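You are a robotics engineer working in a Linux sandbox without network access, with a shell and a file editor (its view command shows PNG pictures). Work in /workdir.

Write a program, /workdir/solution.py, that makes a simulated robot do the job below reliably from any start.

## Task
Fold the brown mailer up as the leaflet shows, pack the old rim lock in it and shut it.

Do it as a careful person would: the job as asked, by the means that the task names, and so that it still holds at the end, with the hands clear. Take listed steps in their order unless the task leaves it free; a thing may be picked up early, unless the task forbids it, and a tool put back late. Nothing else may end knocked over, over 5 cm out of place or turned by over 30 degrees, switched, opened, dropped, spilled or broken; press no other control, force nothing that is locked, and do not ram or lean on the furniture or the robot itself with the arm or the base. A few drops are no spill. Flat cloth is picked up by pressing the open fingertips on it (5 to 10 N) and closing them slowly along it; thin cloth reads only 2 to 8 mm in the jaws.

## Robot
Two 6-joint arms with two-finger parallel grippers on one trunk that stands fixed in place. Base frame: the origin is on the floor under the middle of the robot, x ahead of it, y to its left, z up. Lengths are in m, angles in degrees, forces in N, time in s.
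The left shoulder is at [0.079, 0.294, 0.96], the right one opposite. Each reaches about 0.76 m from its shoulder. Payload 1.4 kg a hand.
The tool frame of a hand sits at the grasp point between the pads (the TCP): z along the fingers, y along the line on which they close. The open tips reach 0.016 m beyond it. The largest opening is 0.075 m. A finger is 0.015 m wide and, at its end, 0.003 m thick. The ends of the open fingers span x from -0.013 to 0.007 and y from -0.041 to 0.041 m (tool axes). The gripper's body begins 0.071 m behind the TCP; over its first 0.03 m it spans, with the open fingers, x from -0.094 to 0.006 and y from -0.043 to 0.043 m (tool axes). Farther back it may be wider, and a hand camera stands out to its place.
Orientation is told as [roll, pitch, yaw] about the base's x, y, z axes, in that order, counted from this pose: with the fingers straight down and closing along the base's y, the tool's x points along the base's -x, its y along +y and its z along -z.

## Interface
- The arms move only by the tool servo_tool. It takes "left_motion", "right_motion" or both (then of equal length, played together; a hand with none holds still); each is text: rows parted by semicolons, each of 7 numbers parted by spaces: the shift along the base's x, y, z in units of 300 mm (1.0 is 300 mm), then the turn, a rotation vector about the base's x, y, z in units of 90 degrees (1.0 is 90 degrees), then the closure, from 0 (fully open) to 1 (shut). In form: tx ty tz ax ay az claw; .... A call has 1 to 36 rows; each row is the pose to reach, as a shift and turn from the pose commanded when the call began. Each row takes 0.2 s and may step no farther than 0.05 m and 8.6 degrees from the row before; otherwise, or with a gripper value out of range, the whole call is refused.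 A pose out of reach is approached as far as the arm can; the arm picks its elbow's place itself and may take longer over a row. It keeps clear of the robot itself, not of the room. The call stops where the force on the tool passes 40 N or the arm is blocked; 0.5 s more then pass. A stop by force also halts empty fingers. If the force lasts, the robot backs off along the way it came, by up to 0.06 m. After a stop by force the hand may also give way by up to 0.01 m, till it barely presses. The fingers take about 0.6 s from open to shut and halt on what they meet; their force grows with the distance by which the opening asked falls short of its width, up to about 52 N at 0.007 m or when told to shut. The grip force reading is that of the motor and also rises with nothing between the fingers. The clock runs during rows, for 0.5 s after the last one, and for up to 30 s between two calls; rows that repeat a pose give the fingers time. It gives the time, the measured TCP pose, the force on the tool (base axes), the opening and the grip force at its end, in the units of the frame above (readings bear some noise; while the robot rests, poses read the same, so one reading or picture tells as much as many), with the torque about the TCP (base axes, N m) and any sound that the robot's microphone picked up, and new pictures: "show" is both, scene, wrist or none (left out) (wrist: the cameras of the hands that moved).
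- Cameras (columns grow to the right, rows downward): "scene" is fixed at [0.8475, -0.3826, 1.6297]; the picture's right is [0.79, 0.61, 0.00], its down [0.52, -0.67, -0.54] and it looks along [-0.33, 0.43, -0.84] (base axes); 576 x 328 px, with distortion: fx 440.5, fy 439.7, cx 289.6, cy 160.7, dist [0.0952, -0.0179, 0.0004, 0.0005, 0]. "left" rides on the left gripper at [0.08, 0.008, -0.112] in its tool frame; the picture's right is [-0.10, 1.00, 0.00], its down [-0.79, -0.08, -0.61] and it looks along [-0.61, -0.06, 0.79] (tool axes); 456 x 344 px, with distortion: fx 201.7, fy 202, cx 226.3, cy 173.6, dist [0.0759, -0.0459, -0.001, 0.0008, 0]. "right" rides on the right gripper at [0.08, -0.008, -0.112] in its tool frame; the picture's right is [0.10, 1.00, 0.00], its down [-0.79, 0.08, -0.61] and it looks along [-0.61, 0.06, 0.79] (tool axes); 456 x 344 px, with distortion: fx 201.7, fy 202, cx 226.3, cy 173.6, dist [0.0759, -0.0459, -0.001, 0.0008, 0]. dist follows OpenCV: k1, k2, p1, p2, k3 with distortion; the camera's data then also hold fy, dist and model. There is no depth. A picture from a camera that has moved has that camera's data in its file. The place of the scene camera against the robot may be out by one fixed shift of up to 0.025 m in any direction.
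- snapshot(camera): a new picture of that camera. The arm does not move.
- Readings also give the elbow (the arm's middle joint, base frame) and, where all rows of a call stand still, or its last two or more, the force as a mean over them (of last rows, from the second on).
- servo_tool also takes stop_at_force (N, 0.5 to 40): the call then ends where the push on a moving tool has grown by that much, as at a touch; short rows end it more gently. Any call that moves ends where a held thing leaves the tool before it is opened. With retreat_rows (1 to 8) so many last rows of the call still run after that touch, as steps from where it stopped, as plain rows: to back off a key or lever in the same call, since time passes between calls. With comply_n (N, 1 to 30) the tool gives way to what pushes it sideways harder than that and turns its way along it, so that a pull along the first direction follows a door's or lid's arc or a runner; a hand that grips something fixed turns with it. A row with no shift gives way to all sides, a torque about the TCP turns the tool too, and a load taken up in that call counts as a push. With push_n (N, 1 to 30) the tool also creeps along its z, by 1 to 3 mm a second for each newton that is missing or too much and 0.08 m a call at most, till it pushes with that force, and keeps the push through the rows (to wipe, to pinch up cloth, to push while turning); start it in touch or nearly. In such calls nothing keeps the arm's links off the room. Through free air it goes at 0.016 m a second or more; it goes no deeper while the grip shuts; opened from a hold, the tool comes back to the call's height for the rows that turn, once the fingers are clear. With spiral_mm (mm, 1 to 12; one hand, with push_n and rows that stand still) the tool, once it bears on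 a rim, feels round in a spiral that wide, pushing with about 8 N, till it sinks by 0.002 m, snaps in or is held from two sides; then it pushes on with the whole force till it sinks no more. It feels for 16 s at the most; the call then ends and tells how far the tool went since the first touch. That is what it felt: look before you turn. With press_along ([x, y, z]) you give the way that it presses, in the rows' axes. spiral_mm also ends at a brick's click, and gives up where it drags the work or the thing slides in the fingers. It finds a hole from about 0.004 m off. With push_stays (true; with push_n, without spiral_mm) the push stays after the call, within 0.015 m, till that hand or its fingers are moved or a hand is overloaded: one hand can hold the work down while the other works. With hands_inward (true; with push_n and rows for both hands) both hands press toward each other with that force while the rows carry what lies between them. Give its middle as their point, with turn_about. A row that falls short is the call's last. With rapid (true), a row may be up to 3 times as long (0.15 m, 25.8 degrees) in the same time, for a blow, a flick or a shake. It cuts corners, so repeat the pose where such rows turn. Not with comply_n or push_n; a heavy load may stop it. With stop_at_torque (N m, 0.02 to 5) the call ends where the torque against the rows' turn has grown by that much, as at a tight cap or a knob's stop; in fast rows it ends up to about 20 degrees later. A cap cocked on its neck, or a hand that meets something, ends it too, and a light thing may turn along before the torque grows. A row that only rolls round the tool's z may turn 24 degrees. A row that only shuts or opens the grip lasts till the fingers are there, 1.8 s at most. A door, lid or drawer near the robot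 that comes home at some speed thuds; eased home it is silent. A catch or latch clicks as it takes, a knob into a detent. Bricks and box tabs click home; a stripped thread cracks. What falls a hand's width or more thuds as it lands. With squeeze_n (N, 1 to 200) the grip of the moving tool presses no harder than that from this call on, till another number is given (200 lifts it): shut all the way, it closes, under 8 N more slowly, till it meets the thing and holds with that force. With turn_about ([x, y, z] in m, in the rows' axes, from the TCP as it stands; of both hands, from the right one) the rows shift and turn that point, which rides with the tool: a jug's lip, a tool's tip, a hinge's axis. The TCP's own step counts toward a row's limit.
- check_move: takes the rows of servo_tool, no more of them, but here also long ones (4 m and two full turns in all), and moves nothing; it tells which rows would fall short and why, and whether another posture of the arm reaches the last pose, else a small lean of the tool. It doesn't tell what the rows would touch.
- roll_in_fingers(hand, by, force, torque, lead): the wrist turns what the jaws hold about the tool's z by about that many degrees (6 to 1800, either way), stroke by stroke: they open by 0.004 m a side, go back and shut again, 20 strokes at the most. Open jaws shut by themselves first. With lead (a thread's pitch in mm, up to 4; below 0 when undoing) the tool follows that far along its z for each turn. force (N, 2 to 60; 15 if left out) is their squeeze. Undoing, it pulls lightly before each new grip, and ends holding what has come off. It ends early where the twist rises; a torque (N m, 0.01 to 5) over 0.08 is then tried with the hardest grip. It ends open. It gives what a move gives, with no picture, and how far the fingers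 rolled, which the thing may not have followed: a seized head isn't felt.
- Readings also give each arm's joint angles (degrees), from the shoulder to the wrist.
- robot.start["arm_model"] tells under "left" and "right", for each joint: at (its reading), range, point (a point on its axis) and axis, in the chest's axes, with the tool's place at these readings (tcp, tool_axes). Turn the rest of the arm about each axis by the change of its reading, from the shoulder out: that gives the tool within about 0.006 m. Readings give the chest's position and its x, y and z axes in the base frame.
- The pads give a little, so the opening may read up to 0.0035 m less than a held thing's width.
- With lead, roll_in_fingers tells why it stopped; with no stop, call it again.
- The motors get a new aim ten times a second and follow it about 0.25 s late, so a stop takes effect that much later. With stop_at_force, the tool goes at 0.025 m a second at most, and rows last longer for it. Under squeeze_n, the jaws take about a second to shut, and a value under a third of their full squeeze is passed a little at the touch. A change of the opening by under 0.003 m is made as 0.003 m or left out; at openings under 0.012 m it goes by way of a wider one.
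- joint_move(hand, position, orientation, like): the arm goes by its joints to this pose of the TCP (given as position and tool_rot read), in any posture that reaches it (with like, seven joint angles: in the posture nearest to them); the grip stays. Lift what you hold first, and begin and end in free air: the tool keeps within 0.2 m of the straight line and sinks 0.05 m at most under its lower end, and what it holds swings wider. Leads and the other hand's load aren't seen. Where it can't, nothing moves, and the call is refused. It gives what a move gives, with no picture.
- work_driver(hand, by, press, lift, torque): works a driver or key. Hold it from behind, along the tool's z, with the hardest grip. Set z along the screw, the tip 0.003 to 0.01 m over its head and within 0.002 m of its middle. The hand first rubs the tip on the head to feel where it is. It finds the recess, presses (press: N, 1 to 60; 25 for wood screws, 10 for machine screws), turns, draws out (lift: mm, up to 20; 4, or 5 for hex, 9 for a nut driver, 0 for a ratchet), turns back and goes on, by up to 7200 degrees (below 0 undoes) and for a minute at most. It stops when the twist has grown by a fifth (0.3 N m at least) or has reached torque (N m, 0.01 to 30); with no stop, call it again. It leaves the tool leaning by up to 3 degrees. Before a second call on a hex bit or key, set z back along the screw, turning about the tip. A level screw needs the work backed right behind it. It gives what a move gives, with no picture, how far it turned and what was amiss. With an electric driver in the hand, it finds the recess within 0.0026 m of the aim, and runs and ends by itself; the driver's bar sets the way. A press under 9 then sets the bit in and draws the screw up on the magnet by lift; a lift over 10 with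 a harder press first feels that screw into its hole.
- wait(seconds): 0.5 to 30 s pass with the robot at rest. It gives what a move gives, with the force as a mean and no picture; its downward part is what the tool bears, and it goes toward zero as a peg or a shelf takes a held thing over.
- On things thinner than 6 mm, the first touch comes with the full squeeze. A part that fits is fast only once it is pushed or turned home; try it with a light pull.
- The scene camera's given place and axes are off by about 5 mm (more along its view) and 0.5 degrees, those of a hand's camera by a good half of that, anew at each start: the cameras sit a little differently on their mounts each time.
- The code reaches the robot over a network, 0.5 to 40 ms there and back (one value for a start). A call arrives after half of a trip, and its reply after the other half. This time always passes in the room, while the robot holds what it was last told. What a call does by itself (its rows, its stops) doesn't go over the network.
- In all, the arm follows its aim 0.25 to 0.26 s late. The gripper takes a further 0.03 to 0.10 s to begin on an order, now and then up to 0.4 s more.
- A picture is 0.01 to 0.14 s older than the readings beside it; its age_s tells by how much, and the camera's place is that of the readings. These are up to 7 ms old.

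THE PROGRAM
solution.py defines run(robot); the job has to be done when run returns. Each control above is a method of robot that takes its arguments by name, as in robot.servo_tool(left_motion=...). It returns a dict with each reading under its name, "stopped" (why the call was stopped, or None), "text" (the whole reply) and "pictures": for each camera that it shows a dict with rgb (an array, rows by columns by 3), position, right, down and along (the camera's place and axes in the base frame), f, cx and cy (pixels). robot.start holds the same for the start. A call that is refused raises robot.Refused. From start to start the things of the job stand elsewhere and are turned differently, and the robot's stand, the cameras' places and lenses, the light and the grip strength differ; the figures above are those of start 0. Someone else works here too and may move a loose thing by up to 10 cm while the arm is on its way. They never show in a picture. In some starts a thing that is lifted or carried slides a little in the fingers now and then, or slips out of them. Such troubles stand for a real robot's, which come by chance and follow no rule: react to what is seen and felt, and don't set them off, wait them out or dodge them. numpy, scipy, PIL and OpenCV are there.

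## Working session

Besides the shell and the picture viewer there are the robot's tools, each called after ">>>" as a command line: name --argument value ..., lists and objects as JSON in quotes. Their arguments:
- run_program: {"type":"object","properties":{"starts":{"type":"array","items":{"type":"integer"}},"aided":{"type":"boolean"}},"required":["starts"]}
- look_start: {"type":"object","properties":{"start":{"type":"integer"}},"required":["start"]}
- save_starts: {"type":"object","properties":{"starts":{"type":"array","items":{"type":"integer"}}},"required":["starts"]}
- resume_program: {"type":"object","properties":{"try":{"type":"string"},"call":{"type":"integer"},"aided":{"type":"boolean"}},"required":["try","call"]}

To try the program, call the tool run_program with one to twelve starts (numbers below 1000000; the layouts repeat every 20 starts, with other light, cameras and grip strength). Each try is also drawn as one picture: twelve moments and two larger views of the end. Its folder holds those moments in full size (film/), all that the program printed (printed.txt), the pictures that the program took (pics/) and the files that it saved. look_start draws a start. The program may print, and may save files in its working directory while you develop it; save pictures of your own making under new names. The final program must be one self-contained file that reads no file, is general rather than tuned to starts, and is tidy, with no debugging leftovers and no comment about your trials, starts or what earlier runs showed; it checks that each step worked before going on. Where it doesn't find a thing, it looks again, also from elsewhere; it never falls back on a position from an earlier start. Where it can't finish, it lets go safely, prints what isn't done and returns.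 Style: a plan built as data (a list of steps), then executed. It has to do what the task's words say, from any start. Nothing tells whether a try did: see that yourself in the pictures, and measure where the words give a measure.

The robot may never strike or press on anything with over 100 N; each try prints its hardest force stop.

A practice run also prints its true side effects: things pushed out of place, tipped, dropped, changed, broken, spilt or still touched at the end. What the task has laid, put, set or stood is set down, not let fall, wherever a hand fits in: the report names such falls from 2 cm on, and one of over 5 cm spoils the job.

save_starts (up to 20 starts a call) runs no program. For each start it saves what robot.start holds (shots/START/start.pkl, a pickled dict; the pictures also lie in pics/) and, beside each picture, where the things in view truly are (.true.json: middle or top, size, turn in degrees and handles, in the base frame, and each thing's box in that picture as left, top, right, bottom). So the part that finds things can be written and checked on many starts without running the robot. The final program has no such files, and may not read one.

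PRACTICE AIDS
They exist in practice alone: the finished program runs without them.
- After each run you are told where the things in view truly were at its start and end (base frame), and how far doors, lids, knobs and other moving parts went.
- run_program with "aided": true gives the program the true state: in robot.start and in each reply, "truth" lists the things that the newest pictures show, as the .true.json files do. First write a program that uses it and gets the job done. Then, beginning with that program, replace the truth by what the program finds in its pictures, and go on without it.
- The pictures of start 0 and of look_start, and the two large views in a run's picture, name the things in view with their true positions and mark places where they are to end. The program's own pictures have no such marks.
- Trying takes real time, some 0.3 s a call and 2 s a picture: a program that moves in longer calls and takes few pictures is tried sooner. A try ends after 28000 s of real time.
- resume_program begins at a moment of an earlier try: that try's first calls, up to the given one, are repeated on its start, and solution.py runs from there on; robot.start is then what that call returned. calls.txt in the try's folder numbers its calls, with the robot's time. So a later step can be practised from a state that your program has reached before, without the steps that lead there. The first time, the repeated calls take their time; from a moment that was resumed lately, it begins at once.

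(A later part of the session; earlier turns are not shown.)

```bash
cd /workdir && cat src/moves.py src/dbg.py
```

```text
# ---------------------------------------------------------------- the hands' moves, in the mailer's frame

FLIPS = (1, -1)
SET = 6.0
SWEEPS = [(180, 45, 1, 15), (160, 45, 1, 0), (200, 45, 1, 30), (180, 45, -1, 30), (135, 45, 1, -15)]
SWEPT = (0, 35, 65, 95, 115)


def lifted(way, by=70):
    return way.slack().by(0, 0, by)


def lift_edge(u, hinge, radius, angles, axes, moment=190, depth=10, insist=0):
    """The flat of the fingers carries the free edge of a panel up, as it turns about a crease along u."""
    return [Way((u, hinge - radius * c + depth, radius * s - 5 - 1.3 * depth), axes, np.array([0, s, c]) * moment / radius,
                insist=insist) for c, s in zip(*cs(angles))]


def push_round(u, hinge, radius, angles, axes, moment=190, height=1.5, insist=0):
    """The fingertips push a panel round a crease along u."""
    return [Way((u, hinge - radius * c - 4 * s, height + radius * s - 4 * c), axes, np.array([0, s, c]) * moment / radius,
                insist=insist) for c, s in zip(*cs(angles))]


def eased(ways):
    """Back along these waypoints, just clear of the card as it springs after the fingers."""
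    return [way.slack().by(*unit(way.push) * -8) for way in ways[::-1]]


def pin(way, force, cost, **keeps):
    return Option([lifted(way, 90), lifted(way, 12), way, way.but(push=(0, 0, -force))], cost, **keeps)


def press(places, v, force, toward, leans, sways=(10, 30, -15)):
    """Ways to pin the card to the table with the fingertips, their flat lying along the creases."""
    return [pin(Way((u, v, 3), blade(toward, lean, flip, sway)), force, abs(sway - 10) / 20 + k, base=0)
            for u in places for k, lean in enumerate(leans) for flip in FLIPS for sway in sways]


def fingertip(u, v, z=3):
    """Ways to press on a level panel with the shut fingers."""
    return [pin(Way((u, v, z), hand(camera, sway, camera + 180)), 8, abs(sway - 15) / 10)
            for camera in range(0, 360, 45) for sway in (10, 25, 38, -15)]


def slides():
    """One hand only shifts the flat blank; it takes two, far apart, to turn it. It lags behind the fingers."""
    left, right, lid, middle = fingertip(-120, 0), fingertip(120, 0), fingertip(0, 160), fingertip(0, 0)
    pairs = (left, right), (lid, right), (left, lid), (lid, middle), (middle, lid)
    return ([Grasp({arm: options}, 2, False, (0.78, 0.78, 1)) for arm in SIDE for options in (middle, lid)]
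            + [Grasp(dict(zip(SIDE, pair)), 2 + k, True, (0.75, 0.75, 0.62)) for k, pair in enumerate(pairs)])


def pinch(places, force=0, lowest=15, v=FRONT - 5):
    """Ways to take the front wall between the fingers and to hold it upright, pressing down with a force."""
    options = []
    for u, flip, (sway, z) in itertools.product(places, FLIPS, ((10, 15), (30, 15), (-10, 15), (-20, 28), (42, 28))):
        z = max(z, lowest)
        breadth = (48 - z) * np.tan(np.radians([-max(sway, 0), 45 - sway])) + (-7, 5)
        if np.abs(u + flip * breadth).max() < 74:
            way = Way((u, v, z), blade(90, 0, flip, sway))
            wide, cost = way.but(gap=OPEN), abs(sway - 15) / 10 + (z - lowest) / 3
            options.append(Option([wide.by(0, 0, 90 - z), wide, way, way.but(push=(0, 0, -force))], cost, front=90))
    return options


def tows(lowest, v):
    return [Grasp({arm: [option]}, option.cost) for arm in SIDE for option in pinch((25, -25, 45, -45), 0, lowest, v)]


def front_grips(side, force=6):
    """Pinches that leave one side of the mailer free."""
    return pinch((-25 * side, -44 * side, -58 * side), force)


def tipped(way, side, angle=13):
    return way.slack().about((-END * side, 0, 0), (0, -angle * side, 0))


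def tipping_grips(side):
    options = front_grips(side, 10)
    for option in options:
        option.keys.append(tipped(option.ways[-1], side))
    return options


def from_below(places):
    """The ways in under the front wall, where it overhangs the table's edge."""
    for u, lean, flip, sway in itertools.product(places, (45, 32), FLIPS, (10, 25, -10, -25, 32)):
        axes, cost = blade(90, lean, flip, sway), abs(sway - 10) / 20 + (45 - lean) / 2
        above = Way((u, -111, 50), blade(90, 20, flip, sway))
        yield u, [above, above.by(0, 0, -68), Way((u, -90, -20), axes)], axes, cost


def break_back_crease(places):
    options = []
    for u, ways, axes, cost in from_below(places):
        up = lift_edge(u, BACK, 146.5, (10, 20, 31), axes) + lift_edge(u, BACK, 146.5, [44], axes, insist=3)
        options.append(Option(ways + up + eased(up[:3]) + [ways[0].by(0, 0, -35), ways[0]], cost))
    return options


def raise_front_wall(places):
    options = []
    for u, ways, axes, cost in from_below(places):
        over = push_round(u, FRONT, 37, (55, 75, 95, 115), axes, insist=7)
        ways += lift_edge(u, FRONT, 47.5, (10, 25), axes) + lift_edge(u, FRONT, 47.5, [42], axes, insist=5)
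        ways += over[:-1] + [over[-1].but(stay=3)] + eased(over[:-1])
        options.append(Option(ways + [Way((u, -95, 35), axes), Way((u, -100, 70), axes)], cost))
        options[-1].keys.append(over[0].but(push=1.8 * over[0].push))
    return options


def back_wall(places):
    """The fingers first swing the lid up by its edge, then come in low behind it and push the wall far past square."""
    options = []
    for u, lean, flip, sway in itertools.product(places, (45, 30), FLIPS, (10, 30, -15)):
        axes = blade(90, lean, flip, sway)
        low, up = Way((u, -260, 13), axes), push_round(u, FRONT, 165, (78, 95, 112), axes)
        over = push_round(u, FRONT, 44, (65, 90, 112, 132, 150, 169), axes, insist=18)
        steep = low.but(axes=blade(90, 15, flip, sway))
        ways = [steep.by(0, -5, 97), steep, *lift_edge(u, FRONT, 185, (14, 30, 47, 62), axes), *up, *eased(up[:2])]
        ways += [low.by(0, 70, 110), low.by(0, 45, 0), low.by(0, 160, 3), *over[:-1], over[-1].but(stay=2 * SET)]
        ways += [*eased(over[2:5]), Way((u, -70, 60), axes), Way((u, -115, 110), axes), Way((u, -135, 210), axes)]
        options.append(Option(ways, (45 - lean) / 10 + abs(sway - 10) / 20).mirror(y=-1))
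        options[-1].keys.append(options[-1].ways[2])
    return options


def sweep(axes, start, angles, force=1.5, insist=0, reach=32):
    """The shut fingers sweep a flap round an upright crease at the front right, far past square, so that it stays in."""
    ways = [Way(start, axes).by(50, 0, 60), Way(start, axes)]
    for angle, c, s in zip(angles, *cs(angles)):
        way = Way((85 + min(32 * c, reach), FRONT + 32 * s, 16), axes, np.array([-s, c, 0]) * force, insist=insist)
        ways.append(way.slack() if angle < 0 else way)
    return ways[:-1] + [ways[-1].but(insist=4, stay=SET), ways[-2].slack().by(25, -5, 45), ways[-2].slack().by(80, 0, 85)]


def front_ear(side):
    shapes = SWEEPS + [(180, 30, 1, 15), (160, 30, 1, 0), (135, 30, 1, -15), (200, 30, 1, 22)]
    return [Option(sweep(blade(*shape), (112, -90, 16), (-45, *SWEPT, 138)), k / 4).mirror(side) for k, shape in enumerate(shapes)]


def back_sweeps(last, reach=32):
    """Sweeps that are held to their arc, so that the fingers do not slide along the flap into its crease."""
    return [sweep(blade(*shape), (100, -108, 16), (-72, -40, *SWEPT, last), 2.3, 3.5, reach)
            for shape in SWEEPS + [(200, 45, -1, 15)]]


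def back_ear(side):
    """The sweep bends the back wall outward, where its ears would prop the side walls, so it is pushed upright again."""
    options = []
    for k, ways in enumerate(back_sweeps(137)):
        behind, round_back = ways[1].but(at=(80, FRONT - 30, 16)), [way.slack() for way in ways[-4:2:-1]]
        against = behind.but(at=(78, FRONT - 5, 16), push=(0, 2.5, 0))
        options.append(Option(ways[:-2] + round_back + [behind, *[against] * 3, behind, ways[0]], k / 4).mirror(side, -1))
    return options


def side_wall(side):
    """The fingers raise a side flap, roll its inner wall over, and squeeze the two walls together."""
    options = []
    for lean, sway in itertools.product((45, 30), (30, 20, 40)):
        def axes(now):
            return blade(90, now, 1, sway)
        ways = [Way((-15, -235, 80), axes(lean)), Way((-15, -215, 20), axes(lean)), Way((-15, -163, 15), axes(lean))]
        ways += lift_edge(0, -END, 102, (35, 50, 65), axes(lean), 110, 18)
        ways += push_round(0, -END, 86, (80, 92), axes(30), 110)
        for way, gap in zip(push_round(0, -END, 38, (120, 150, 180), axes(20), 110, 49.7), (0, 30, 52)):
            ways.append(way.but(gap=gap, finger=1))
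        last = ways[-1]
        ways += [last.but(at=(0, -54, 36), axes=axes(10), push=(0, -2, -3)),
                 last.but(at=(0, -60, 20), axes=axes(0), push=(0, -2.5, -2))]
        ways.append(Way((0, -85, 24), axes(0)))
        options.append(Option([way.on((0, 0, 90)) for way in ways], (45 - lean) / 10 + abs(sway - 30) / 10).mirror(side))
        options[-1].keys.append(lifted(options[-1].ways[-1], 60))
    return options


def second_roll(ways, side):
    """A side flap that has been bent is raised by its outer wall, and the fingers come round to take it from outside."""
    def at(like, u, z, inward=0, upward=0, **changes):
        return like.slack().but(at=(u * side, 0, z), push=(-inward * side, 0, upward), **changes)
    wide = ways[6].but(gap=60, finger=-ways[-2].finger)
    under = [at(ways[2], 132, 14), at(ways[2], 122, 20, 3, 4, insist=4), at(ways[2], 110, 32, 4, 2.5, insist=4),
             at(ways[6], 92, 38, 5, insist=4), at(ways[6], 88, 60, 2)]
    around = [ways[8].slack(), at(ways[6], 150, 85), at(wide, 145, 20), at(wide, 115, 28, 2, 1), at(wide, 94, 33, 3, insist=3)]
    narrow = [way.but(gap=gap) for way, gap in zip(ways[-4:], (46, 40, 34, 0))]
    return ways[:2] + under + ways[7:10] + around + narrow


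def lock_grasp(flip, sway, floor=(0, 0, 0), gap=OPEN):
    """Down onto the lock from above, the fingers closing across its width."""
    way = Way(floor, blade(90, 0, flip, sway), gap=gap).by(0, 0, 4)
    return Option([way.by(0, 0, 75), way.by(0, 0, 30), way], abs(sway - 15) / 10)


def loaded(way):
    return way.but(gap=0, push=(0, 0, LOCK_WEIGHT))


def lid_pinch(places, force=6):
    """Ways to take the lid between the fingers from above and to hold it upright."""
    options = []
    for u, flip, sway in itertools.product(places, FLIPS, (10, 30, -10)):
        way = Way((u, BACK, 126), blade(90, 0, flip, sway))
        wide = way.by(0, 22, 0).but(gap=OPEN)
        options.append(Option([wide.by(0, 26, 85), wide, way, way.but(push=(0, 0, -force))], abs(sway - 15) / 10, lid=0))
    return options


def wing(side):
    """Like the sweep of a back ear, higher up and nearer to the crease."""
    return [Option([way.by(-8, 0, 90) for way in ways], k / 4).mirror(side, -1) for k, ways in enumerate(back_sweeps(132, 26))]


def on_lid(lid, tuck, along, out):
    """The point `along` the tuck flap from its crease (below 0: along the lid) and `out` from its middle plane."""
    (c, s), (fc, fs) = cs(lid), cs(lid + tuck * (along > 0))
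    return np.array([0, BACK - 95.5 * s - along * fs + out * fc, 49.5 + 95.5 * c + along * fc + out * fs])


def corner(sway):
    """How far a fingertip's corner reaches beyond its middle."""
    return 7.5 * abs(cs(sway)[1])


def kink_tuck():
    """The fingers take the tuck flap and turn it forward. Pressed down and leaning back, the lid keeps the tray from tipping."""
    options = []
    for flip, sway in itertools.product(FLIPS, (10, 25, -10, 40)):
        def at(lid, tuck, force=0):
            return Way(on_lid(lid, tuck, 18 + corner(sway), 0), blade(90, lid + tuck, flip, sway), (0, 0, -force))
        wide, last = at(0, 0).but(gap=OPEN), at(-16, 66).but(gap=36)
        options.append(Option([wide.by(0, 0, 50), wide, at(0, 0), at(-14, 5, 3), at(-28, 22, 6), at(-37, 52, 7), at(-35, 86, 8),
                               at(-33, 114, 8).but(insist=1, stay=3), at(-27, 92, 5), at(-16, 66), last,
                               last.by(*last.axes[:, 2] * -50)], abs(sway - 15) / 10))
    return options


def shut_lid():
    """One finger brings the lid forward and the other folds the tuck flap. Astride both, they lead it in behind the front wall."""
    options = []
    for flip, sway in itertools.product(FLIPS, (10, 25, -10, 40)):
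        def astride(lid, tuck, lean, inward=0.0, onward=0.0):
            point, (c, s), (fc, fs) = on_lid(lid, tuck, 33, 1.5), cs(lean), cs(tuck)
            push = inward * unit([0, BACK, 49.5] - point) + onward * unit(on_lid(lid + 1, tuck, 33, 1.5) - point)
            gap = (1.5 + 33 * fs - 1.5 * fc) / cs(lid - lean)[0]
            return Way(point - corner(sway) * np.array([0, s, -c]), blade(90, lean, flip, sway), push, gap, -flip, 4 * (tuck > 110))

        def behind(lid, lean, gap, force, depth=28):
            c, s = cs(lid)
            return Way(on_lid(lid, 0, -depth, 1.5), blade(90, lean, flip, sway), (0, -force * c, -force * s), gap, flip)
        over, last = astride(6, 61, -30, 0, 1.3).but(gap=39), behind(90, 0, 55, 0)
        first = over.slack().by(0, 68, 0)
        ways = [first.by(0, 0, 50), first.but(insist=1), over.by(0, 30, 0), over, astride(7, 78, -27, 2, 1.5).but(gap=39),
                astride(8, 92, -24, 3, 1.6).but(gap=39), astride(10, 106, -20, 3.6, 1.7).but(gap=39),
                astride(14, 116, -16, 3.4, 1.9), astride(26, 116, -4, 2.4, 2.6),
                astride(38, 116, 8, 1.5, 3.4), astride(50, 116, 20, 0.9, 3.9), astride(60, 116, 30, 0.5, 3.9),
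                astride(70, 116, 40, 0.3, 3.1), behind(72, 5, 48, 3), behind(82, 0, 55, 4), behind(90, 0, 55, 6),
                last.by(0, 0, 25), last.by(0, 0, 80)]
        options.append(Option(ways, abs(sway - 15) / 10))
        options[-1].keys += ways[-6:-2]
    return options


import pickle, os, time, traceback
TN={'front':'front wall','back':'back wall','lid':'lid','tuck':'tuck flap'}
for sd in SIDE: TN.update({sd+' '+a:sd+' '+b for a,b in (('front ear','front ear'),('back ear','back ear'),('outer','outer wall'),('top','wall top'),('inner','inner wall'),('wing','lid wing'))})
AB={k:({'base':'tilt'}.get(k,k[:2]) if ' ' not in k else ''.join(w[0] for w in k.split())) for k in list(TN)+['base']}
class Spy:
    def __init__(s,robot,n=0): s.r=robot; s.n=n; s.start=robot.start; s.Refused=robot.Refused; s.T={}; s.t=0; s.note(robot.start)
    def note(s,r):
        s.now={t['name'].replace('brown mailer ',''):t for t in r.get('truth',[])}; s.T.update(s.now); s.t=r.get('time',s.t)
    def __getattr__(s,name):
        def f(**k):
            s.n+=1; r=getattr(s.r,name)(**k); s.note(r); return r
        return f
def fv(x): return '('+' '.join('%.0f'%y for y in np.round(x)+0)+')'
def out(*a,f='out.txt'): print(*a,file=open(f,'a'))
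def patch(J):
    R=J.robot; A=J.arms; J.log=[]
    def tp():
        m=R.T.get('brown mailer'); return np.array([*m['centre'][:2],m['yaw']]) if m else J.mailer.pose
    def ta():
        a={k:R.now[n]['now'] for k,n in TN.items() if n in R.now and 'now' in R.now[n]}
        if 'brown mailer' in R.now: a['base']=R.now['brown mailer'].get('tilt',0)
        return a
    def both_out(*a): out(*a); out(*a,f='trace.txt')
    J.out=both_out; prev={}
    send=A.send
    def send2(o,l,k):
        try: return send(o,l,k)
        finally:
            p=tp(); M=spin(2,-p[2]); c=np.array([*p[:2]*1000,0]); a=ta(); ch={k:v for k,v in a.items() if abs(v-prev.get(k,0))>=2}; prev.update(ch)
            s='  %d t%.0f box%s'%(R.n,R.t,fv(p*[1000,1000,1]))
            for h in o:
                w=A.where(h); s+=' |%s%s e%s w%.0f'%(h[0],fv(M@(w.at-c)),fv(M@(w.at-A.aim[h].at)),A.width(h))
            lk=R.now.get('old rim lock')
            if lk and math.dist(lk['centre'],prev.get('lk',(0,0,0)))>.004: prev['lk']=lk['centre']; both_out('    %d lock at'%R.n,fv(np.array(lk['centre'])*1000),lk['yaw'])
            s+=' '+' '.join('%s=%.0f'%(AB[k],v) for k,v in ch.items()); out(s,f='trace.txt')
            for line in A.last['text'].split('\n'):
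                if 'heard' in line or 'stopped' in line: both_out('    %d'%R.n,line[:90])
                elif 'out of reach' in line: both_out('    %d'%R.n,line.replace('hand out of reach, approached as far as the arm can','')[:90],*[fv(A.last[h+'_joint angles']) for h in SIDE])
    A.send=send2
    go=A.go
    def go2(paths,**k):
        paths={h:[w] if isinstance(w,Way) else list(w) for h,w in paths.items()}
        if not FINE or k.get('step',30)>20: return go(paths,**k)
        for i in range(max(map(len,paths.values()))): go({h:w[min(i,len(w)-1)] for h,w in paths.items()},**k)
    A.go=go2
    def wrap_(name,after):
        fn=getattr(J,name)
        def g(*a,**k):
            r=fn(*a,**k); after(r,*a,**k); return r
        setattr(J,name,g)
    view=J.eyes.view; seen=[]
    def view2(c):
        v=view(c); v.call=R.n; seen.append(v); return v
    J.eyes.view=view2
    def shot(views,tag):
        ims=[]
        for v in views:
            im=np.clip((v.picture['rgb']/255.)**.8*255,0,255).astype(np.uint8); im[v.hidden>0]=im[v.hidden>0]*[.8,.8,.8]+[0,0,30]
            for t,c in zip((J.mailer,J.lock,J.leaflet),((0,255,0),(0,255,255),(255,0,255))):
                for f in t.shown():
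                    p=v.project(f)
                    if np.isfinite(p).all(): cv2.polylines(im,[(16*p.clip(-9999,9999)).astype(np.int32)],True,c,1,cv2.LINE_AA,4)
            ims.append(cv2.copyMakeBorder(im,0,344-im.shape[0],0,0,0))
        os.makedirs('looks',exist_ok=True); cv2.imwrite('looks/%04d%s.jpg'%(R.n,tag),np.hstack(ims)[...,::-1])
    look=J.look
    def look2(*a,**k):
        rec=dict(before=J.mailer.state.copy(),errors=J.eyes.errors.copy(),sureness=J.eyes.sureness.copy(),a=[list(x) for x in a],k=k,last={k:v for k,v in A.last.items() if k not in('pictures','text')},edge=J.edge,leaflet=J.leaflet.state.copy(),lock=J.lock.state.copy()); del seen[:]
        try: return look(*a,**k)
        finally:
            p=tp(); e=J.mailer.pose-p; an=ta(); rec.update(after=J.mailer.state.copy(),calls=[(v.camera,v.call) for v in seen],true=p,angles=an); J.log.append(rec); shot(seen,'')
            bad=' '.join('%s %.0f/%.0f'%(AB[k],J.mailer[k],v) for k,v in an.items() if abs(J.mailer[k]-v)>8)
            err=np.r_[(spin(2,-p[2])@e)[:2]*1000,wrap(e[2])]; line='   look %d err%s cov%.2f %s'%(R.n,fv(err),np.median(cover(seen,'brown',J.mailer) or [1]),bad)
            (both_out if bad or abs(err).max()>4.5 else lambda x:out(x,f='trace.txt'))(line)
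    J.look=look2
    def lock_err(r,views,*a):
        t=R.T.get('old rim lock'); shot(views[-3:],'L')
        both_out('   lock %d %s cov%.2f'%(R.n,r,max(cover(views,'iron',J.lock,J.leaflet.shown()+J.mailer.shown()[1:]),default=0)),fv(np.r_[(J.lock.pose[:2]-t['centre'][:2])*1000,(J.lock.pose[2]-t['yaw']+90)%180-90]) if t else '')
    wrap_('spot_lock',lock_err); wrap_('stroke',lambda r,*a:out('   stroke miss %.0f'%r,f='trace.txt'))
    wrap_('carry',lambda r,o,route,end:both_out(' carried %s %d to%s miss%s'%('+'.join(h+fv(x.ways[-1].at) for h,x in o.items()),len(route),fv(end*[1000,1000,1]),fv(np.r_[(tp()-end)[:2]*1000,wrap(tp()[2]-end[2])]))))
    wrap_('station',lambda r,steps:both_out(' > %s: %s m%.0f opt %d/%s'%(r[0].name,r[1],r[0].rank(J,J.mailer.pose[None])[0,1],r[0].work.index(r[2]),r[3] and r[0].hold.index(r[3]))))
    wrap_('survey',lambda r:both_out('survey t%.0f'%R.t,J.edge.round(3),J.leaflet.pose.round(2),'\n',J.eyes.errors.round(1).tolist()))
    def seat():
        m,l=R.T['brown mailer'],R.T['old rim lock']; return fv((spin(2,-m['yaw'])@(np.array(l['centre'])-m['centre']))*1000)+'%.0f'%wrap(l['yaw']-m['yaw'])
    wrap_('shift_lock',lambda r,arm,put,shift:both_out('  shifted by %.0f'%shift)); J.seat=seat
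    att=J.attempt
    def att2(plan,steps,again):
        pickle.dump(dict(n=R.n,arms={k:getattr(A,k) for k in('errors','heading','command','clicks','adrift')},aim={h:a.__dict__ for h,a in A.aim.items()},eyes={k:getattr(J.eyes,k) for k in('errors','sureness','mounts')},things=[t.state for t in(J.mailer,J.lock,J.leaflet)],edge=J.edge,packed=J.packed,crowded=J.crowded,stage=J.stage,doubted=[PLAN.index(k) for k in J.doubted],played={PLAN.index(k):v for k,v in J.played.items()},dislike={(i,j):J.dislike[o] for i,p in enumerate(PLAN) for j,o in enumerate(p.work) if J.dislike[o]},start=R.start,T=R.T),open('m%d.pkl'%R.n,'wb'))
        both_out('MARK %d t%.0f stage %d'%(R.n,R.t,steps[0].stage)); J.packed and steps[0].stage in(8,10) and both_out('  seat',seat()); pickle.dump(J.log,open('log.pkl','wb'))
        J.count=getattr(J,'count',0)+1
        if R.t>LIMIT or steps[0].stage>UPTO or J.count>COUNT: raise KeyboardInterrupt
        try: att(plan,steps,again)
        except Trouble as e: both_out('TROUBLE %d'%R.n,e); raise
    J.attempt=att2
def run(robot):
    spy=Spy(robot); d=None
    for f in STATES:
        x=pickle.load(open(f,'rb'))
        if np.allclose(x['start']['chest position'],robot.start['chest position'],atol=1) and len(STATES)==1: d=x
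    if d: spy.start=dict(robot.start,pictures=d['start']['pictures']); spy.n=d['n']; spy.T={**d['T'],**spy.T}
    J=Job(spy); t0=time.time()
    if d:
        J.arms.__dict__.update(d['arms']); J.arms.aim={h:Way(**a) for h,a in d['aim'].items()}; J.eyes.__dict__.update(d['eyes']); J.edge=d['edge']; J.packed=d['packed']; J.crowded=d.get('crowded'); J.surveyed=True
        J.stage=d.get('stage',int(os.environ.get('X',STAGE))); J.doubted={PLAN[k] for k in d.get('doubted',[])}; J.played.update({PLAN[k]:v for k,v in d.get('played',{}).items()}); J.dislike.update({PLAN[i].work[j]:v for (i,j),v in d.get('dislike',{}).items()})
        for t,st in zip((J.mailer,J.lock,J.leaflet),d['things']): t.state=st
    patch(J)
    try:
        J.work_off(PLAN)
    except Trouble as e: J.out('TROUBLE',e)
    except KeyboardInterrupt: pass
    except Exception: J.out('\n'.join(traceback.format_exc().split('\n')[-8:]))
    pickle.dump(J.log,open('log.pkl','wb'))
    J.out('END t%.0f real%.0f'%(spy.t,time.time()-t0),[s.name for s in PLAN if not s.is_done(J)][:2],' '.join('%s%.0f'%(AB[k],spy.T[n]['now']) for k,n in TN.items() if n in spy.T and 'now' in spy.T[n] and abs(spy.T[n]['now']-90)>6))
```

```bash
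cd /workdir && cat src/plan.py
```

```text
# ---------------------------------------------------------------- planning

AMPLE, ENOUGH = 25.0, 8.0
STEPS, LEG = (0.025, 0.025, 15.0), 0.06
NEIGHBOURS = [(1, 0, 0), (-1, 0, 0), (0, 1, 0), (0, -1, 0), (0, 0, 1), (0, 0, -1)]
LENS, SIGHT = np.array([0.08, 0, -0.112]), np.array([-0.34, 0, 0.94])
GAZES = np.array([hand(camera, lean, toward) for camera in range(0, 360, 30) for lean in (0, 15, 30, 45)
                  for toward in range(0, 360 if lean else 1, 30)])


def footprint(*half):
    """Points on the table within an outline, of which one half is given in mm."""
    return spread(both(*half), 50) / 1000 + (0, 0, TABLE)


BASE = footprint((88, -49), (88, 49))
WHOLE = footprint((110, -97), (193, -45), (193, 45), (131, 80), (116, 173), (73, 236))
WALLED = footprint((131, -65), (193, -45), (193, 45), (131, 80))
TRAY = footprint((92, -55), (105, 90))


class Option:
    """One way for a hand to do its part: waypoints in the frame of a thing, and how much less it is liked.

    A hand that holds the mailer `keeps` some creases at these angles."""

    def __init__(self, ways, cost=0.0, **keeps):
        self.ways, self.cost, self.keeps = ways, cost, keeps
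        picks = np.unique(np.linspace(0, len(ways) - 1, 9).round().astype(int))
        hardest = [way.but(push=way.push + way.insist * unit(way.push)) for way in ways if way.stay]
        self.keys = [ways[k] for k in picks] + hardest + ways[1:2] * (1 not in picks)
        self.below = [way for way in ways if way.at[2] < 0]

    def mirror(self, x=1, y=1):
        return Option([way.mirror(x, y) for way in self.ways], self.cost)


class Grasp:
    """The options of each hand that takes part in sliding the mailer, and whether they can turn it.

    The mailer `follows` this share of the hands' way along x, along y and in yaw."""

    def __init__(self, hands, cost, turns=True, follows=(1, 1, 1)):
        self.hands = {arm: tuple(options) for arm, options in hands.items()}
        self.cost, self.turns, self.follows = cost, turns, follows


def smoothed(route):
    """The poses of a route with its corners rounded."""
    route = np.array(route)
    route[:, 2] = np.unwrap(route[:, 2], period=360)
    for _ in range(3):
        route[1:-1] = (route[:-2] + 2 * route[1:-1] + route[2:]) / 4
    return route


def off_line(points, a, b):
    """How far points lie from the line of sight from a to b."""
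    along = np.clip(((points - a) * (b - a)).sum(-1, keepdims=True) / ((b - a) ** 2).sum(-1, keepdims=True), 0, 1)
    return np.linalg.norm(points - a - along * (b - a), axis=-1)


def spare(arm, ways, poses, card):
    """Room in mm between an arm at these waypoints, with what it may hold, and the mailer at each of the poses."""
    at = (limbs(arm, *stack(ways)) - (poses * (1, 1, 0))[:, None, None]) @ spin(2, poses[:, 2])[:, None]
    gaps = cKDTree(card).query(at, distance_upper_bound=0.1)[0] - np.maximum(RADII, 0.055)
    return np.minimum(1000 * gaps.min((1, 2)), AMPLE)


def bettered(best, *columns):
    """Row by row the better of two tables, whose first column is the score."""
    rows = np.column_stack(np.broadcast_arrays(*columns))
    return np.where(rows[:, :1] > best[:, :1], rows, best)


class Planner:
    """Finds where the mailer must lie, and which hand does what, for a step to be within reach."""

    def __init__(self, errors, edge, blocks, dislike):
        self.errors, self.edge, self.blocks, self.dislike = errors, edge, blocks, dislike

    def room(self, arm, ways, poses):
        return room(arm, self.errors[arm], ways, poses, self.blocks)

    def inside(self, points):
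        """How far points lie from the table's edge, in mm."""
        return 1000 * (points[..., :2] @ self.edge[:2] - self.edge[2])

    def toll(self, poses, shape):
        """How much it is disliked that the mailer lies near other things, under the robot or over the table's edge."""
        points, over = placed(shape, poses), -self.inside(placed(BASE, poses)).min(-1)
        gaps = [1000 * block.distance(points).min(-1) for block in self.blocks] + [1000 * points[..., 0].min(-1) - 100]
        toll = np.maximum(15 - np.array(gaps), 0).sum(0) / 2 + np.maximum(over + 5, 0) / 10
        return toll + np.maximum(over - 40, 0) + np.maximum(45 - self.inside(points.mean(1)), 0)

    def grid(self, pose):
        """Poses all over the reachable table, with `pose` among them, and its index."""
        lines = [at + step * np.arange(math.ceil((low - at) / step), math.ceil((high - at) / step))
                 for at, step, low, high in zip(pose, STEPS, np.minimum(pose, (0.22, -0.25, pose[2] - 180)),
                                                np.maximum(pose + 1e-6, (0.6, 0.46, pose[2] + 179)))]
        index = tuple(np.abs(line - at).argmin() for line, at in zip(lines, pose))
        return np.stack(np.meshgrid(*lines, indexing='ij'), -1), index

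    def trips(self, pose, shape, grasps, most=180):
        """The poses that the mailer can be slid to, what that costs, and a function that gives a trip's first leg."""
        grid, start = self.grid(pose)
        poses = grid.reshape(-1, 3)
        tolls = self.toll(poses, shape)
        near = np.flatnonzero((tolls < 10 + tolls.reshape(grid.shape[:3])[start]) & (np.abs(poses[:, 2] - pose[2]) <= most))
        best = functools.cache(lambda arm, options: self.holds(arm, options, poses[near]).max(0))
        margins = np.array([np.min([best(*pair) for pair in grasp.hands.items()], 0) for grasp in grasps])
        toll = np.full((len(grasps), len(poses)), np.inf, np.float32)
        toll[:, near] = np.where(margins > 0, 0.5 + np.maximum(15 - margins, 0) / 5 + tolls[near] / 2, np.inf)
        toll = toll.reshape(-1, *grid.shape[:3])
        change, turning = np.array([(6 + grasp.cost, 0 if grasp.turns else np.inf) for grasp in grasps],
                                   np.float32).T[..., None, None, None]
        change = np.where(np.isfinite(toll), change, np.inf)
        cost, loose = np.full_like(toll, np.inf), np.full(grid.shape[:3], np.inf, np.float32)
        loose[start] = 0
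        for _ in range(80):
            wide = np.pad(cost, ((0, 0), (1, 1), (1, 1), (0, 0)), constant_values=np.inf)
            before = np.minimum.reduce([wide[:, 2:, 1:-1], wide[:, :-2, 1:-1], wide[:, 1:-1, 2:], wide[:, 1:-1, :-2],
                                        np.roll(cost, 1, 3) + turning, np.roll(cost, -1, 3) + turning, loose + change])
            if np.array_equal(cost, before + toll):
                break
            cost = before + toll
            loose = np.minimum(loose, cost.min(0))

        def first_leg(index, goal):
            at = np.unravel_index(index, loose.shape)
            while True:
                k, route = cost[(slice(None), *at)].argmin(), [goal]
                while True:
                    steps = [(at[0] + i, at[1] + j, (at[2] + n) % loose.shape[2]) for i, j, n in NEIGHBOURS
                             if 0 <= at[0] + i < loose.shape[0] and 0 <= at[1] + j < loose.shape[1]
                             and (grasps[k].turns or not n)]
                    step = min(steps, key=lambda entry: cost[k][entry])
                    if loose[at] + change[k][at] <= cost[k][step]:
                        break
                    at = step
                    route.insert(0, grid[at])
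                if at == start:
                    return self.along(grasps[k], smoothed([pose, *(route[1:] or route)]))
                goal = grid[at]

        return poses, cost.min(0).ravel(), first_leg

    def along(self, grasp, route):
        """The options of a grasp that take the mailer farthest along a route, the hands' route, and where it gets to."""
        route[:, 2] = route[:, 2] if grasp.turns else route[0, 2]
        route = np.array([np.interp(np.arange(0, len(route) - 0.9, 0.5), range(len(route)), line) for line in route.T]).T
        led = route[0] + (route - route[0]) / grasp.follows
        tips = [options[0].ways[-1].point for options in grasp.hands.values()]
        slip = 1000 * np.linalg.norm(placed(tips, led) - placed(tips, route), axis=-1).max(-1)
        holds = [[(option, margins) for option, margins in zip(options, self.holds(arm, options, led))]
                 for arm, options in grasp.hands.items()]
        ranked = []
        for options, margins in (zip(*choice) for choice in itertools.product(*holds)):
            least = np.where(slip < 36, np.min(margins, 0), -99)
            if len(options) > 1 and least[0] > -5:
                ends = (stack(option.ways[::3], led) for option in options)
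                least = np.minimum(least, arms_apart(*ends).min(-1))
            least = np.minimum.accumulate(np.minimum(least, AMPLE))
            ranked.append((5 * (least > 0).sum() + least.mean() - sum(option.cost for option in options), options, least))
        _, options, least = max(ranked, key=lambda entry: entry[0])
        last = max((least > -3).sum() - 1, 1)
        return dict(zip(grasp.hands, options)), led[last:0:-2][::-1], route[last]

    def margins(self, arm, options, poses):
        near = np.hypot(poses[:, 0] - 0.06, poses[:, 1] - 0.3 * SIDE[arm]) < 0.8
        margins = np.full((len(options), len(poses)), -99.0)
        if near.any():
            margins[:, near] = [np.minimum(self.room(arm, option.keys + option.below, poses[near]),
                                           self.off_edge(option.below, poses[near])) for option in options]
        return margins

    def off_edge(self, ways, poses):
        """Room in mm between the table's edge and fingers that reach below the table top."""
        if not ways:
            return np.inf
        at = placed(balls(HULL[:2], *stack(ways)).reshape(-1, 3), poses)
        out = -self.inside(at)
        return (np.hypot(np.maximum(out, 0), 1000 * np.maximum(at[..., 2] - TABLE, 0)) - np.tile((15, 20), len(ways))).min(-1)

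    def holds(self, arm, options, poses):
        """Like `margins`, but fingers that press down must also be over the table."""
        ends = [option.ways[-1] for option in options]
        over = self.inside(placed([way.point for way in ends], poses)).T
        return np.minimum(self.margins(arm, options, poses), over - [[20 if way.push[2] else -99] for way in ends])

    def rank(self, work, hold, poses):
        """For each pose the best (score, margin, working arm, its option, the other arm's option if it holds)."""
        best = np.full((len(poses), 5), -999.0)
        clear = np.array([[apart(stack(a.keys), stack(b.ways[-1:])).min() + 5 for b in hold] or [AMPLE] for a in work])
        cost = np.add.outer([a.cost + self.dislike[a] for a in work], [b.cost for b in hold] or [0])
        for side, arm in enumerate(SIDE):
            one = self.margins(arm, work, poses)
            two = self.holds(OTHER[arm], hold, poses) if hold else [AMPLE]
            for i, j in itertools.product(range(len(work)), range(len(two))):
                least = np.minimum(np.minimum(one[i], two[j]), min(clear[i, j], AMPLE))
                some = np.flatnonzero((least - cost[i, j] > best[:, 0]) & (least > -5))
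                least = least[some]
                if hold and len(some):
                    ends = stack(work[i].keys[::2], poses[some]), stack(hold[j].ways[-1:], poses[some])
                    least = np.minimum(least, arms_apart(*ends[::SIDE[arm]]).min(-1) + 5)
                best[some] = bettered(best[some], least - cost[i, j], least, side, i, j)
        return best

    def rank_transfer(self, takes, source, puts, poses, card):
        """Like `rank`, for one hand that takes a thing at `source` and puts it down, held alike, in the mailer."""
        best = np.full((len(poses), 5), -999.0)
        for (side, arm), (j, take) in itertools.product(enumerate(SIDE), enumerate(takes)):
            reach = min(self.room(arm, take.ways, source)[0], AMPLE)
            if reach > -5:
                clear = np.minimum(spare(arm, [way.on(source) for way in take.ways[::2]], poses, card), reach)
                for i in (j, j ^ 1):
                    least = np.minimum(self.room(arm, puts[i].ways, poses), clear)
                    best = bettered(best, least - take.cost, least, side, i, j)
        return best

    def rank_drag(self, options, source, goal, poses, card):
        """Like `rank`, for one hand that drags a thing from `source` to `goal`, clear of the mailer."""
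        best, ends = np.full((len(poses), 5), -999.0), np.array([source, source + LEG * unit(goal - source)])
        reach = np.array([self.margins(arm, options, ends).min(-1) for arm in SIDE])
        for side, i in np.argwhere(reach >= min(reach.max() - 3, AMPLE)):
            ways = [options[i].ways[2].on(pose) for pose in np.linspace(source, goal, 3)]
            least = spare(list(SIDE)[side], ways, poses, card) + min(reach[side, i] + 10, 0) * 99
            best = bettered(best, least - options[i].cost, least, side, i, 0)
        return best

    def aside(self, grasps, source, poses, card):
        """The arm, the grasp and the pose with which a thing is put well away from where it lies and from the mailer."""
        spots, best = poses * (1, 1, 0) + (0, 0, TABLE), (0, None, None, None)
        gaps = [block.distance(spots) for block in self.blocks] + [self.inside(spots) / 1000, poses[:, 0] - 0.2]
        gaps += [cKDTree(card).query(spots)[0], np.linalg.norm((poses - source)[:, :2], axis=1)]
        for arm in SIDE if len(poses) else ():
            reach = np.minimum(self.margins(arm, grasps, poses) - 20, self.margins(arm, grasps, source[None]))
            score = np.where(reach > 0, np.minimum(1000 * np.min(gaps, 0), 200) - 90 + np.minimum(reach, AMPLE), 0)
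            k, index = np.unravel_index(score.argmax(), score.shape)
            best = max(best, (score.max(), arm, grasps[k], poses[index]), key=lambda entry: entry[0])
        return best[1:]

    def clearance(self, arm, q, other, card):
        """Room in mm round an arm with joint angles q, given the other hand's pose and points on the mailer."""
        tcp, axes = forward(arm, q)[:2]
        at, radii = np.concatenate([limbs(arm, tcp, axes), balls(JAWS, tcp, axes)], -2), np.append(RADII, JAWS[:, 3])
        gaps = [block.distance(at) for block in self.blocks]
        gaps += [np.where(self.inside(at) > -60, at[..., 2] - TABLE, 1), card.query(at, distance_upper_bound=0.2)[0] - 0.005]
        return np.minimum.reduce([1000 * (np.min(gaps, 0) - radii).min(-1), 3 * margin(arm, self.errors[arm], tcp, axes) + 6,
                                  arms_apart(*((tcp, axes), other)[::SIDE[arm]]) - 25])

    def route(self, arm, a, b, other, card):
        """Joint angles along a free way from a to b, and the least room on it."""
        card, random, t = cKDTree(card), np.random.default_rng(0), np.linspace(0, 1, 25)[:, None]
        shapes = np.stack([3 * t * (1 - t) ** 2, 3 * t * t * (1 - t)])
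        allowance = np.maximum(35 - self.clearance(arm, np.array([a, b]), other, card), 0) * np.hstack([1 - t, t]) ** 6
        bends, best = np.zeros((1, 2, 1, 6)), (-np.inf,)
        for scatter in (30, 30, 20, 12, 6, 0):
            paths = a + (b - a) * t + (bends * shapes).sum(1)
            least = np.minimum(self.clearance(arm, paths, other, card) + allowance.sum(1), 30).min(-1)
            score = least - np.abs(np.diff(paths, axis=1)).sum((1, 2)) / 40
            k = score.argmax()
            best = max(best, (score[k], least[k], paths[k], bends[k]), key=lambda entry: entry[0])
            if best[1] >= 30 and not best[3].any():
                break
            bends = best[3] + random.normal(0, scatter, (120, 2, 1, 6))
        touch = arms_apart(*(forward(arm, best[2][6:])[:2], other)[::SIDE[arm]]).min()
        return best[2], min(best[1], 3 * touch + 12)

    def perches(self, arm, target, others, card, scene):
        """Joint angles with which the hand's camera sees a point, and how well each keeps out of the way."""
        axes, far = np.repeat(GAZES, 3, 0), np.tile([[0.31], [0.38], [0.45]], (len(GAZES), 1))
        tcp = target - far * (axes @ SIGHT) - axes @ LENS
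        some = (margin(arm, self.errors[arm], tcp, axes) > 12) & ((axes @ SIGHT)[:, 2] < -0.55)
        tcp, axes, tall, card = tcp[some], axes[some], card[card[:, 2] > target[2] + 0.04], cKDTree(card)
        q, lens = inverse(arm, tcp, axes)[0], (tcp + axes @ LENS)[:, None]
        least = np.min([self.clearance(arm, q, other, card) for other in zip(*others)], 0)
        sight = off_line(limbs(OTHER[arm], others[0][0], others[1][0]), lens, target).min(-1, initial=0.15)
        shade = off_line(limbs(arm, tcp, axes), scene, target).min(-1, initial=0.17)
        screen = off_line(tall, lens, target).min(-1, initial=0.05) * (target[2] == TABLE)
        score = 3 * np.minimum(least - 35, 0) + 200 * (sight + shade + 4 * screen) - np.maximum(q[:, 0] - 45, 0) / 2
        return q[least > 5], score[least > 5]
```

```bash
cd /workdir && sed -n 1,330p src/job.py
```

```text
# ---------------------------------------------------------------- the job

FRICTION, SHUT = 0.4, 72
POLE = Block((0, 0, 0), 0.07, 0.07, 1.0)
HOME = {arm: Way((270, 380 * side, 260), DOWN, gap=OPEN) for arm, side in SIDE.items()}
FINELY, CLOSE, NEARBY, ANYWHERE = 0.0025, (0.015, 0.015, 12), (0.12, 0.12, 85), ((0.5, 0.05, 0), (0.33, 0.55, 85))


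def moved(before, now, degrees):
    return math.dist(before[:2], now[:2]) > 0.03 or abs(wrap(before[2] - now[2])) > degrees


class Step:
    """A line of the plan. Steps of one stage may come in any order; those of an earlier stage are not gone back to.

    One hand does one of the `work` options while the other does one of the `hold` options. `leaves` gives the
    angles at which creases should then rest. The step is done once the first of them is seen to reach `least`,
    or that less `slack` after the hand has twice felt the card give way."""

    def __init__(self, stage, name, play=None, shape=None, work=(), hold=(), least=0, leaves=None, slack=0):
        self.stage, self.name, self.play, self.shape, self.work, self.hold = stage, name, play, shape, work, hold
        self.least, self.leaves, self.slack = least, leaves or {}, slack

    def is_done(self, job):
        least = self.least - self.slack * (job.played[self] > 1)
        return self.stage < job.stage or job.mailer[next(iter(self.leaves))] >= least and self not in job.doubted

    def rank(self, job, poses):
        return job.planner().rank(self.work, self.hold, poses)


class Survey(Step):
    """The step that finds everything."""

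    def is_done(self, job):
        return job.surveyed


class Clear(Step):
    """The step that makes room to work."""

    def is_done(self, job):
        return not job.crowded


class Fetch(Step):
    """The step that drags the lock to where a hand can take it."""

    def is_done(self, job):
        return job.packed or job.lock_reach(job.lock.pose[None])[0] >= ENOUGH

    def rank(self, job, poses):
        return job.planner(lock=False).rank_drag(self.work, job.lock.pose, job.lock_goal(), poses, job.mailer.own_cloud())


class Pack(Step):
    """The step that takes the lock with one of the `hold` options and sets it down with one of the `work` options."""

    def is_done(self, job):
        return job.packed

    def rank(self, job, poses):
        return job.planner(lock=False).rank_transfer(self.hold, job.lock.pose, self.work, poses, job.mailer.own_cloud())


class Kink(Step):
    """The step that folds the tuck flap where the lid can then be shut with one of the `hold` options, and leaves the lid open."""

    def is_done(self, job):
        return job.mailer['lid'] >= SHUT or job.mailer['lid'] <= 13 and job.mailer['tuck'] >= self.least

    def rank(self, job, poses):
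        best = job.planner().rank(self.work, (), poses)
        best[:, :2] = np.minimum(best[:, :2], job.planner().rank(self.hold, (), poses)[:, :2])
        return best


class Shut(Step):
    """The step that shuts the lid, however often it springs open."""

    def is_done(self, job):
        return job.mailer['lid'] >= SHUT


class Press(Step):
    """The step that makes sure by touch that the lid is down."""

    def is_done(self, job):
        return job.home


class Job:
    def __init__(self, robot):
        self.robot, self.arms = robot, Arms(robot)
        self.eyes = Eyes(self.arms)
        self.mailer, self.lock, self.leaflet = Thing(blank()), Thing(LOCK, side=90, top=90), Thing(LEAFLET, face=63)
        self.surveyed, self.crowded, self.packed, self.home = False, None, False, False
        self.edge, self.frame, self.sprung, self.busy = np.array([1.0, 0, 0]), {}, {}, set()
        self.stage, self.doubted, self.played, self.dislike = 0, set(), collections.Counter(), collections.Counter()

    def planner(self, lock=True):
        blocks = [POLE, Block(self.leaflet.pose, *LEAFLET_SIZE), Block(self.lock.pose, *LOCK_SIZE)]
        return Planner(self.arms.errors, self.edge, blocks if lock and not self.packed else blocks[:2], self.dislike)

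    # looking

    def survey(self):
        """Finds everything, then looks at the flat blank from several sides to learn how the arms are out of true."""
        views = self.eyes.views()
        self.find_mailer(views)
        self.map_table(views)
        earlier = {arm: [self.arms.aim[arm].joints(arm)] for arm in SIDE}
        for _ in range(4):
            for arm in SIDE:
                self.perch(arm, unlike=earlier[arm])
                earlier[arm].append(self.arms.aim[arm].joints(arm))
            views += self.look(rough=True)
        for view in views:
            view.stand = view.corrected(self.eyes.errors[CAMERAS.index(view.camera)])
        self.map_table(views[3:])
        self.surveyed = True

    def find_mailer(self, views):
        """Tries the pose that each picture suggests, and keeps the one at which most of the outline shows."""
        def outline(pose):
            self.mailer.pose = pose
            return self.eyes.fit(views, self.mailer, self.doubt(30), rough=True)
        poses = [search(some, 'brown', self.mailer, (0.42, 0.1, 0), (0.26, 0.42, 175), 0.025)[0]
                 for some in [views, *zip(views)]]
        if outline(max(poses, key=outline)) < 130:
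            raise Trouble('the mailer is not in sight')

    def map_table(self, views):
        self.edge = table_edge(views, self.mailer)
        along = np.degrees(np.arctan2(self.edge[1], self.edge[0])) - 90
        self.leaflet.pose = search(views, 'white', self.leaflet, (*self.mailer.pose[:2] + 0.35 * self.edge[:2], along),
                                   (0.35, 0.35, 45), 0.025, lambda poses: self.planner().inside(poses) > 300,
                                   self.mailer.shown())[0]
        self.spot_lock(views, *ANYWHERE)

    def screens(self):
        """The faces that may hide the lock."""
        return self.leaflet.shown() + self.mailer.shown()[1:]

    def spot_lock(self, views, centre, spans):
        """Looks for the lock's dark iron, then for its sharp edges. In doubt it lies as it lay."""
        def on_table(poses):
            return (np.abs(self.planner().inside(poses) - 300) < 290) & (poses[:, 0] > 0.2)
        lock, before, screens = self.lock, self.lock.pose, self.screens()
        rough, score = search(views, 'iron', lock, centre, spans, 0.012, on_table, screens)
        lock.pose, sharpness = search(views, 'bright', lock, (*rough[:2], centre[2]), (0.045, 0.045, 85), FINELY, None, screens)
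        if math.dist(before[:2], rough[:2]) < 0.06:
            pose, usual = search(views, 'bright', lock, before, CLOSE, FINELY, None, screens)
            lock.pose = pose if usual > sharpness - 0.05 else lock.pose
        if score > 0.18 and max(cover(views, 'iron', lock, screens), default=0) > 0.3:
            return True
        lock.pose = before
        return False

    def find_lock(self):
        """Looks for the lock where it was, then all over the table and from other places."""
        for spot in (None, self.lock.pose[:2], self.mailer.pose[:2], (0.55, -0.15), (0.55, 0.15), (0.45, 0.4)):
            cameras = CAMERAS
            if spot is not None:
                cameras = 'scene', 'left' if spot[1] > 0 else 'right'
                self.perch(cameras[1], np.array([*spot, TABLE]))
            views = [self.eyes.view(camera) for camera in cameras]
            if self.spot_lock(views, self.lock.pose, NEARBY) or self.spot_lock(views, *ANYWHERE):
                return
        raise Trouble('the lock is not in sight')

    def doubt(self, shift=10):
        """How far each part of the mailer's state may be off. Creases that are set flat or square count as sure."""
        return np.r_[shift, shift, shift / 2.5, np.where(np.abs((self.mailer.state[3:] + 45) % 90 - 45) < 0.01, 0.001, 5)]

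    def middle(self):
        return self.mailer.cloud().mean(0)

    def look(self, watch=(), rough=False, spans=(0.12, 0.12, 45)):
        """Brings the mailer's pose, and the angles of the creases to watch, up to date."""
        views, mailer = self.eyes.views(), self.mailer
        maps = [(view, view.evidence(self.edge, self.leaflet, self.middle())) for view in views]
        usual, tries = mailer.state.copy(), []
        for pose in (mailer.pose, search(views, 'brown', mailer, mailer.pose, spans, 0.02)[0]):
            mailer.state = usual.copy()
            mailer.pose = pose
            self.eyes.fit(views, mailer, self.doubt(), rough=rough)
            for name in [*watch] * 2:
                scan(maps, mailer, [name], range(0, 30, 3) if name == 'base' else range(-60, 125, 6))
                if name == 'base' and mailer['back'] < 45:
                    scan(maps, mailer, ['base', 'back'], range(9, 30, 3))
            tries.append((agreement(maps, mailer) - 1500 * len(tries), mailer.state, [view.play for view in views]))
        _, mailer.state, plays = max(tries, key=lambda entry: entry[0])
        for view, play in zip(views, plays):
            view.play = play
        self.eyes.fit(views, mailer, self.doubt(), rough=rough)
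        if np.median(cover(views, 'brown', mailer) or [1]) < 0.65:
            mailer.state = usual
            raise Trouble('the mailer is not where it was')
        self.eyes.learn()
        return views

    # moving

    def route(self, arm, end, laden=False):
        """Waypoints through free air to this one, round whatever is in the way, and the least room along them."""
        other, card = self.arms.aim[OTHER[arm]], self.mailer.cloud()
        if laden:
            card = (card + lattice((-35, 35), (-35, 35), (0, 0), count=2)[::2, None]).reshape(-1, 3)
        planner = self.planner(lock=not laden)
        path, least = planner.route(arm, self.arms.aim[arm].joints(arm), end.joints(arm), (other.tcp, other.axes), card)
        return [end.holding(*forward(arm, q)[:2]) for q in path[2:-1:2]] + [end], least

    def travel(self, arm, end, laden=False, first=True):
        """Takes a hand to a waypoint. If the way is tight, the other hand goes home first, unless it holds on."""
        ways, least = self.route(arm, end, laden)
        if least < 5 and first and OTHER[arm] not in self.busy:
            with contextlib.suppress(Trouble):
                self.travel(OTHER[arm], HOME[OTHER[arm]], first=False)
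            ways, least = self.route(arm, end, laden)
        if least < -8:
            raise Trouble(f'no free way for the {arm} hand')
        self.arms.go({arm: ways}, step=45, swing=8, laden=laden)
        self.arms.settle(arm)

    def perch(self, arm, target=None, avoid=(), unlike=()):
        """Takes a hand out of the way, to where its camera sees the mailer or another target."""
        others, target = stack([self.arms.aim[OTHER[arm]], *avoid]), self.middle() if target is None else target
        scene = np.array(self.robot.start['pictures']['scene']['position'])
        q, score = self.planner().perches(arm, target, others, self.mailer.cloud(), scene)
        if len(unlike):
            score += np.linalg.norm((q[:, None] - unlike) * (1, 1, 1, 1, 1.5, 0.7), axis=-1).min(1) / 2
        else:
            score -= np.abs(q - self.arms.aim[arm].joints(arm)).max(1) / 6
        self.travel(arm, HOME[arm].holding(*forward(arm, q[score.argmax()])[:2]) if len(q) else HOME[arm])

    def make_way(self, arm, ways):
        """Sends the other hand elsewhere if this one would come near it."""
        other = self.arms.aim[OTHER[arm]]
        if not self.busy and arms_apart(*(stack(ways), (other.tcp, other.axes))[::SIDE[arm]]).min() < 55:
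            self.perch(OTHER[arm], avoid=ways[::max(len(ways) // 5, 1)] + ways[-1:])

    def approach(self, arm, way):
        """Goes to a waypoint near the mailer, and takes the mailer's pose from there as this hand's frame."""
        before = self.mailer.pose
        self.travel(arm, way.on(before))
        self.look()
        self.frame[arm] = self.mailer.pose
        if moved(before, self.mailer.pose, 12):
            raise Trouble('the mailer has moved')

    def do(self, paths, **options):
        """Runs through waypoints given in each hand's frame. Tells the miss at the last one that insists."""
        return self.arms.track({arm: [way.on(self.frame[arm]) for way in ([ways] if isinstance(ways, Way) else ways)]
                                for arm, ways in paths.items()}, **options)

    def take(self, arm, option, then=()):
        """Presses on the mailer or pinches a wall of it."""
        above, near, at, firm = option.ways
        self.make_way(arm, [way.on(self.mailer.pose) for way in option.ways] + list(then))
        self.approach(arm, above)
        self.do({arm: near}, step=20)
        if near.gap > at.gap:
            self.do({arm: at.but(gap=near.gap)}, step=10)
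            if not 0.8 < self.arms.grip(arm, 0, 40) < 7:
                raise Trouble('the fingers missed the card')
        self.do({arm: [at, firm]}, step=8)
        self.busy.add(arm)
        self.sprung = {name: self.mailer[name] for name in option.keeps}
        self.mailer.bend(option.keeps)

    def release(self, options):
        """Lets go of what these options hold, and takes the hands away."""
        self.arms.go({arm: self.arms.where(arm) for arm in options})
        for arm, option in options.items():
            if option.ways[1].gap:
                self.arms.grip(arm, option.ways[1].gap)
        self.do({arm: option.ways[1::-1] for arm, option in options.items()})
        self.mailer.bend(self.sprung)
        self.sprung, self.busy = {}, set()
        for arm in options:
            self.perch(arm)

    def drag(self, ways, route, load=0.0):
        """Takes each hand's waypoint along a route of poses, pushing on against the table's friction."""
        paths = {}
        for arm, way in ways.items():
            path, drag = [way.on(pose) for pose in (self.frame[arm], *route)], FRICTION * (load - way.push[2])
            pushes = [way.push + drag * unit(b.at - a.at) for a, b in zip(path, path[1:])]
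            paths[arm] = [each.but(push=push) for each, push in zip(path, pushes + pushes[-1:])]
            self.frame[arm] = route[-1]
        self.arms.go(paths, step=15 if drag else 25, lead=0.07)
        for arm in paths if drag else ():
            self.arms.track({arm: [paths[arm][-1].but(insist=3)]}, within=4, lead=0.08)

    def carry(self, options, route, end):
        """Slides the mailer along a route; empty and held by a wall, it is lifted a little."""
        ways = {arm: option.ways[-1] for arm, option in options.items()}
        for arm, option in options.items():
            self.take(arm, option, [ways[arm].on(pose) for pose in route] + [option.ways[0].on(route[-1])])
        self.drag({arm: way.by(0, 0, 0 if way.push.any() or self.packed else 4) for arm, way in ways.items()},
                  route, LOCK_WEIGHT * self.packed)
        self.mailer.pose = end
        self.release(options)
        self.look(['base'] if 8 < self.mailer['back'] < 45 else [])

    def let_go(self):
        """Sets down what is carried, opens the hands and draws them clear."""
        self.mailer.bend(self.sprung)
        self.sprung, self.busy = {}, set()
        for arm in SIDE:
            self.arms.relax(arm)
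            way, width = self.arms.aim[arm], self.arms.width(arm)
            with contextlib.suppress(Trouble):
                if width - way.gap > 40:
                    way = way.but(at=(*way.at[:2], 6))
                    self.arms.go({arm: way}, step=10, stop_at_force=12)
            with contextlib.suppress(Trouble):
                if way.at[2] < 200:
                    self.arms.go({arm: self.arms.where(arm)})
                    self.arms.grip(arm, min(width + 25 * (width > 0.8), OPEN))
                    back = self.arms.aim[arm].by(*way.axes[:, 2] * -30)
                    self.arms.go({arm: [back, back.by(0, 0, 60)]}, step=15)
        for arm in SIDE:
            with contextlib.suppress(Trouble):
                self.perch(arm, unlike=[self.arms.aim[arm].joints(arm)][self.surveyed:])

    # choosing where to work
```

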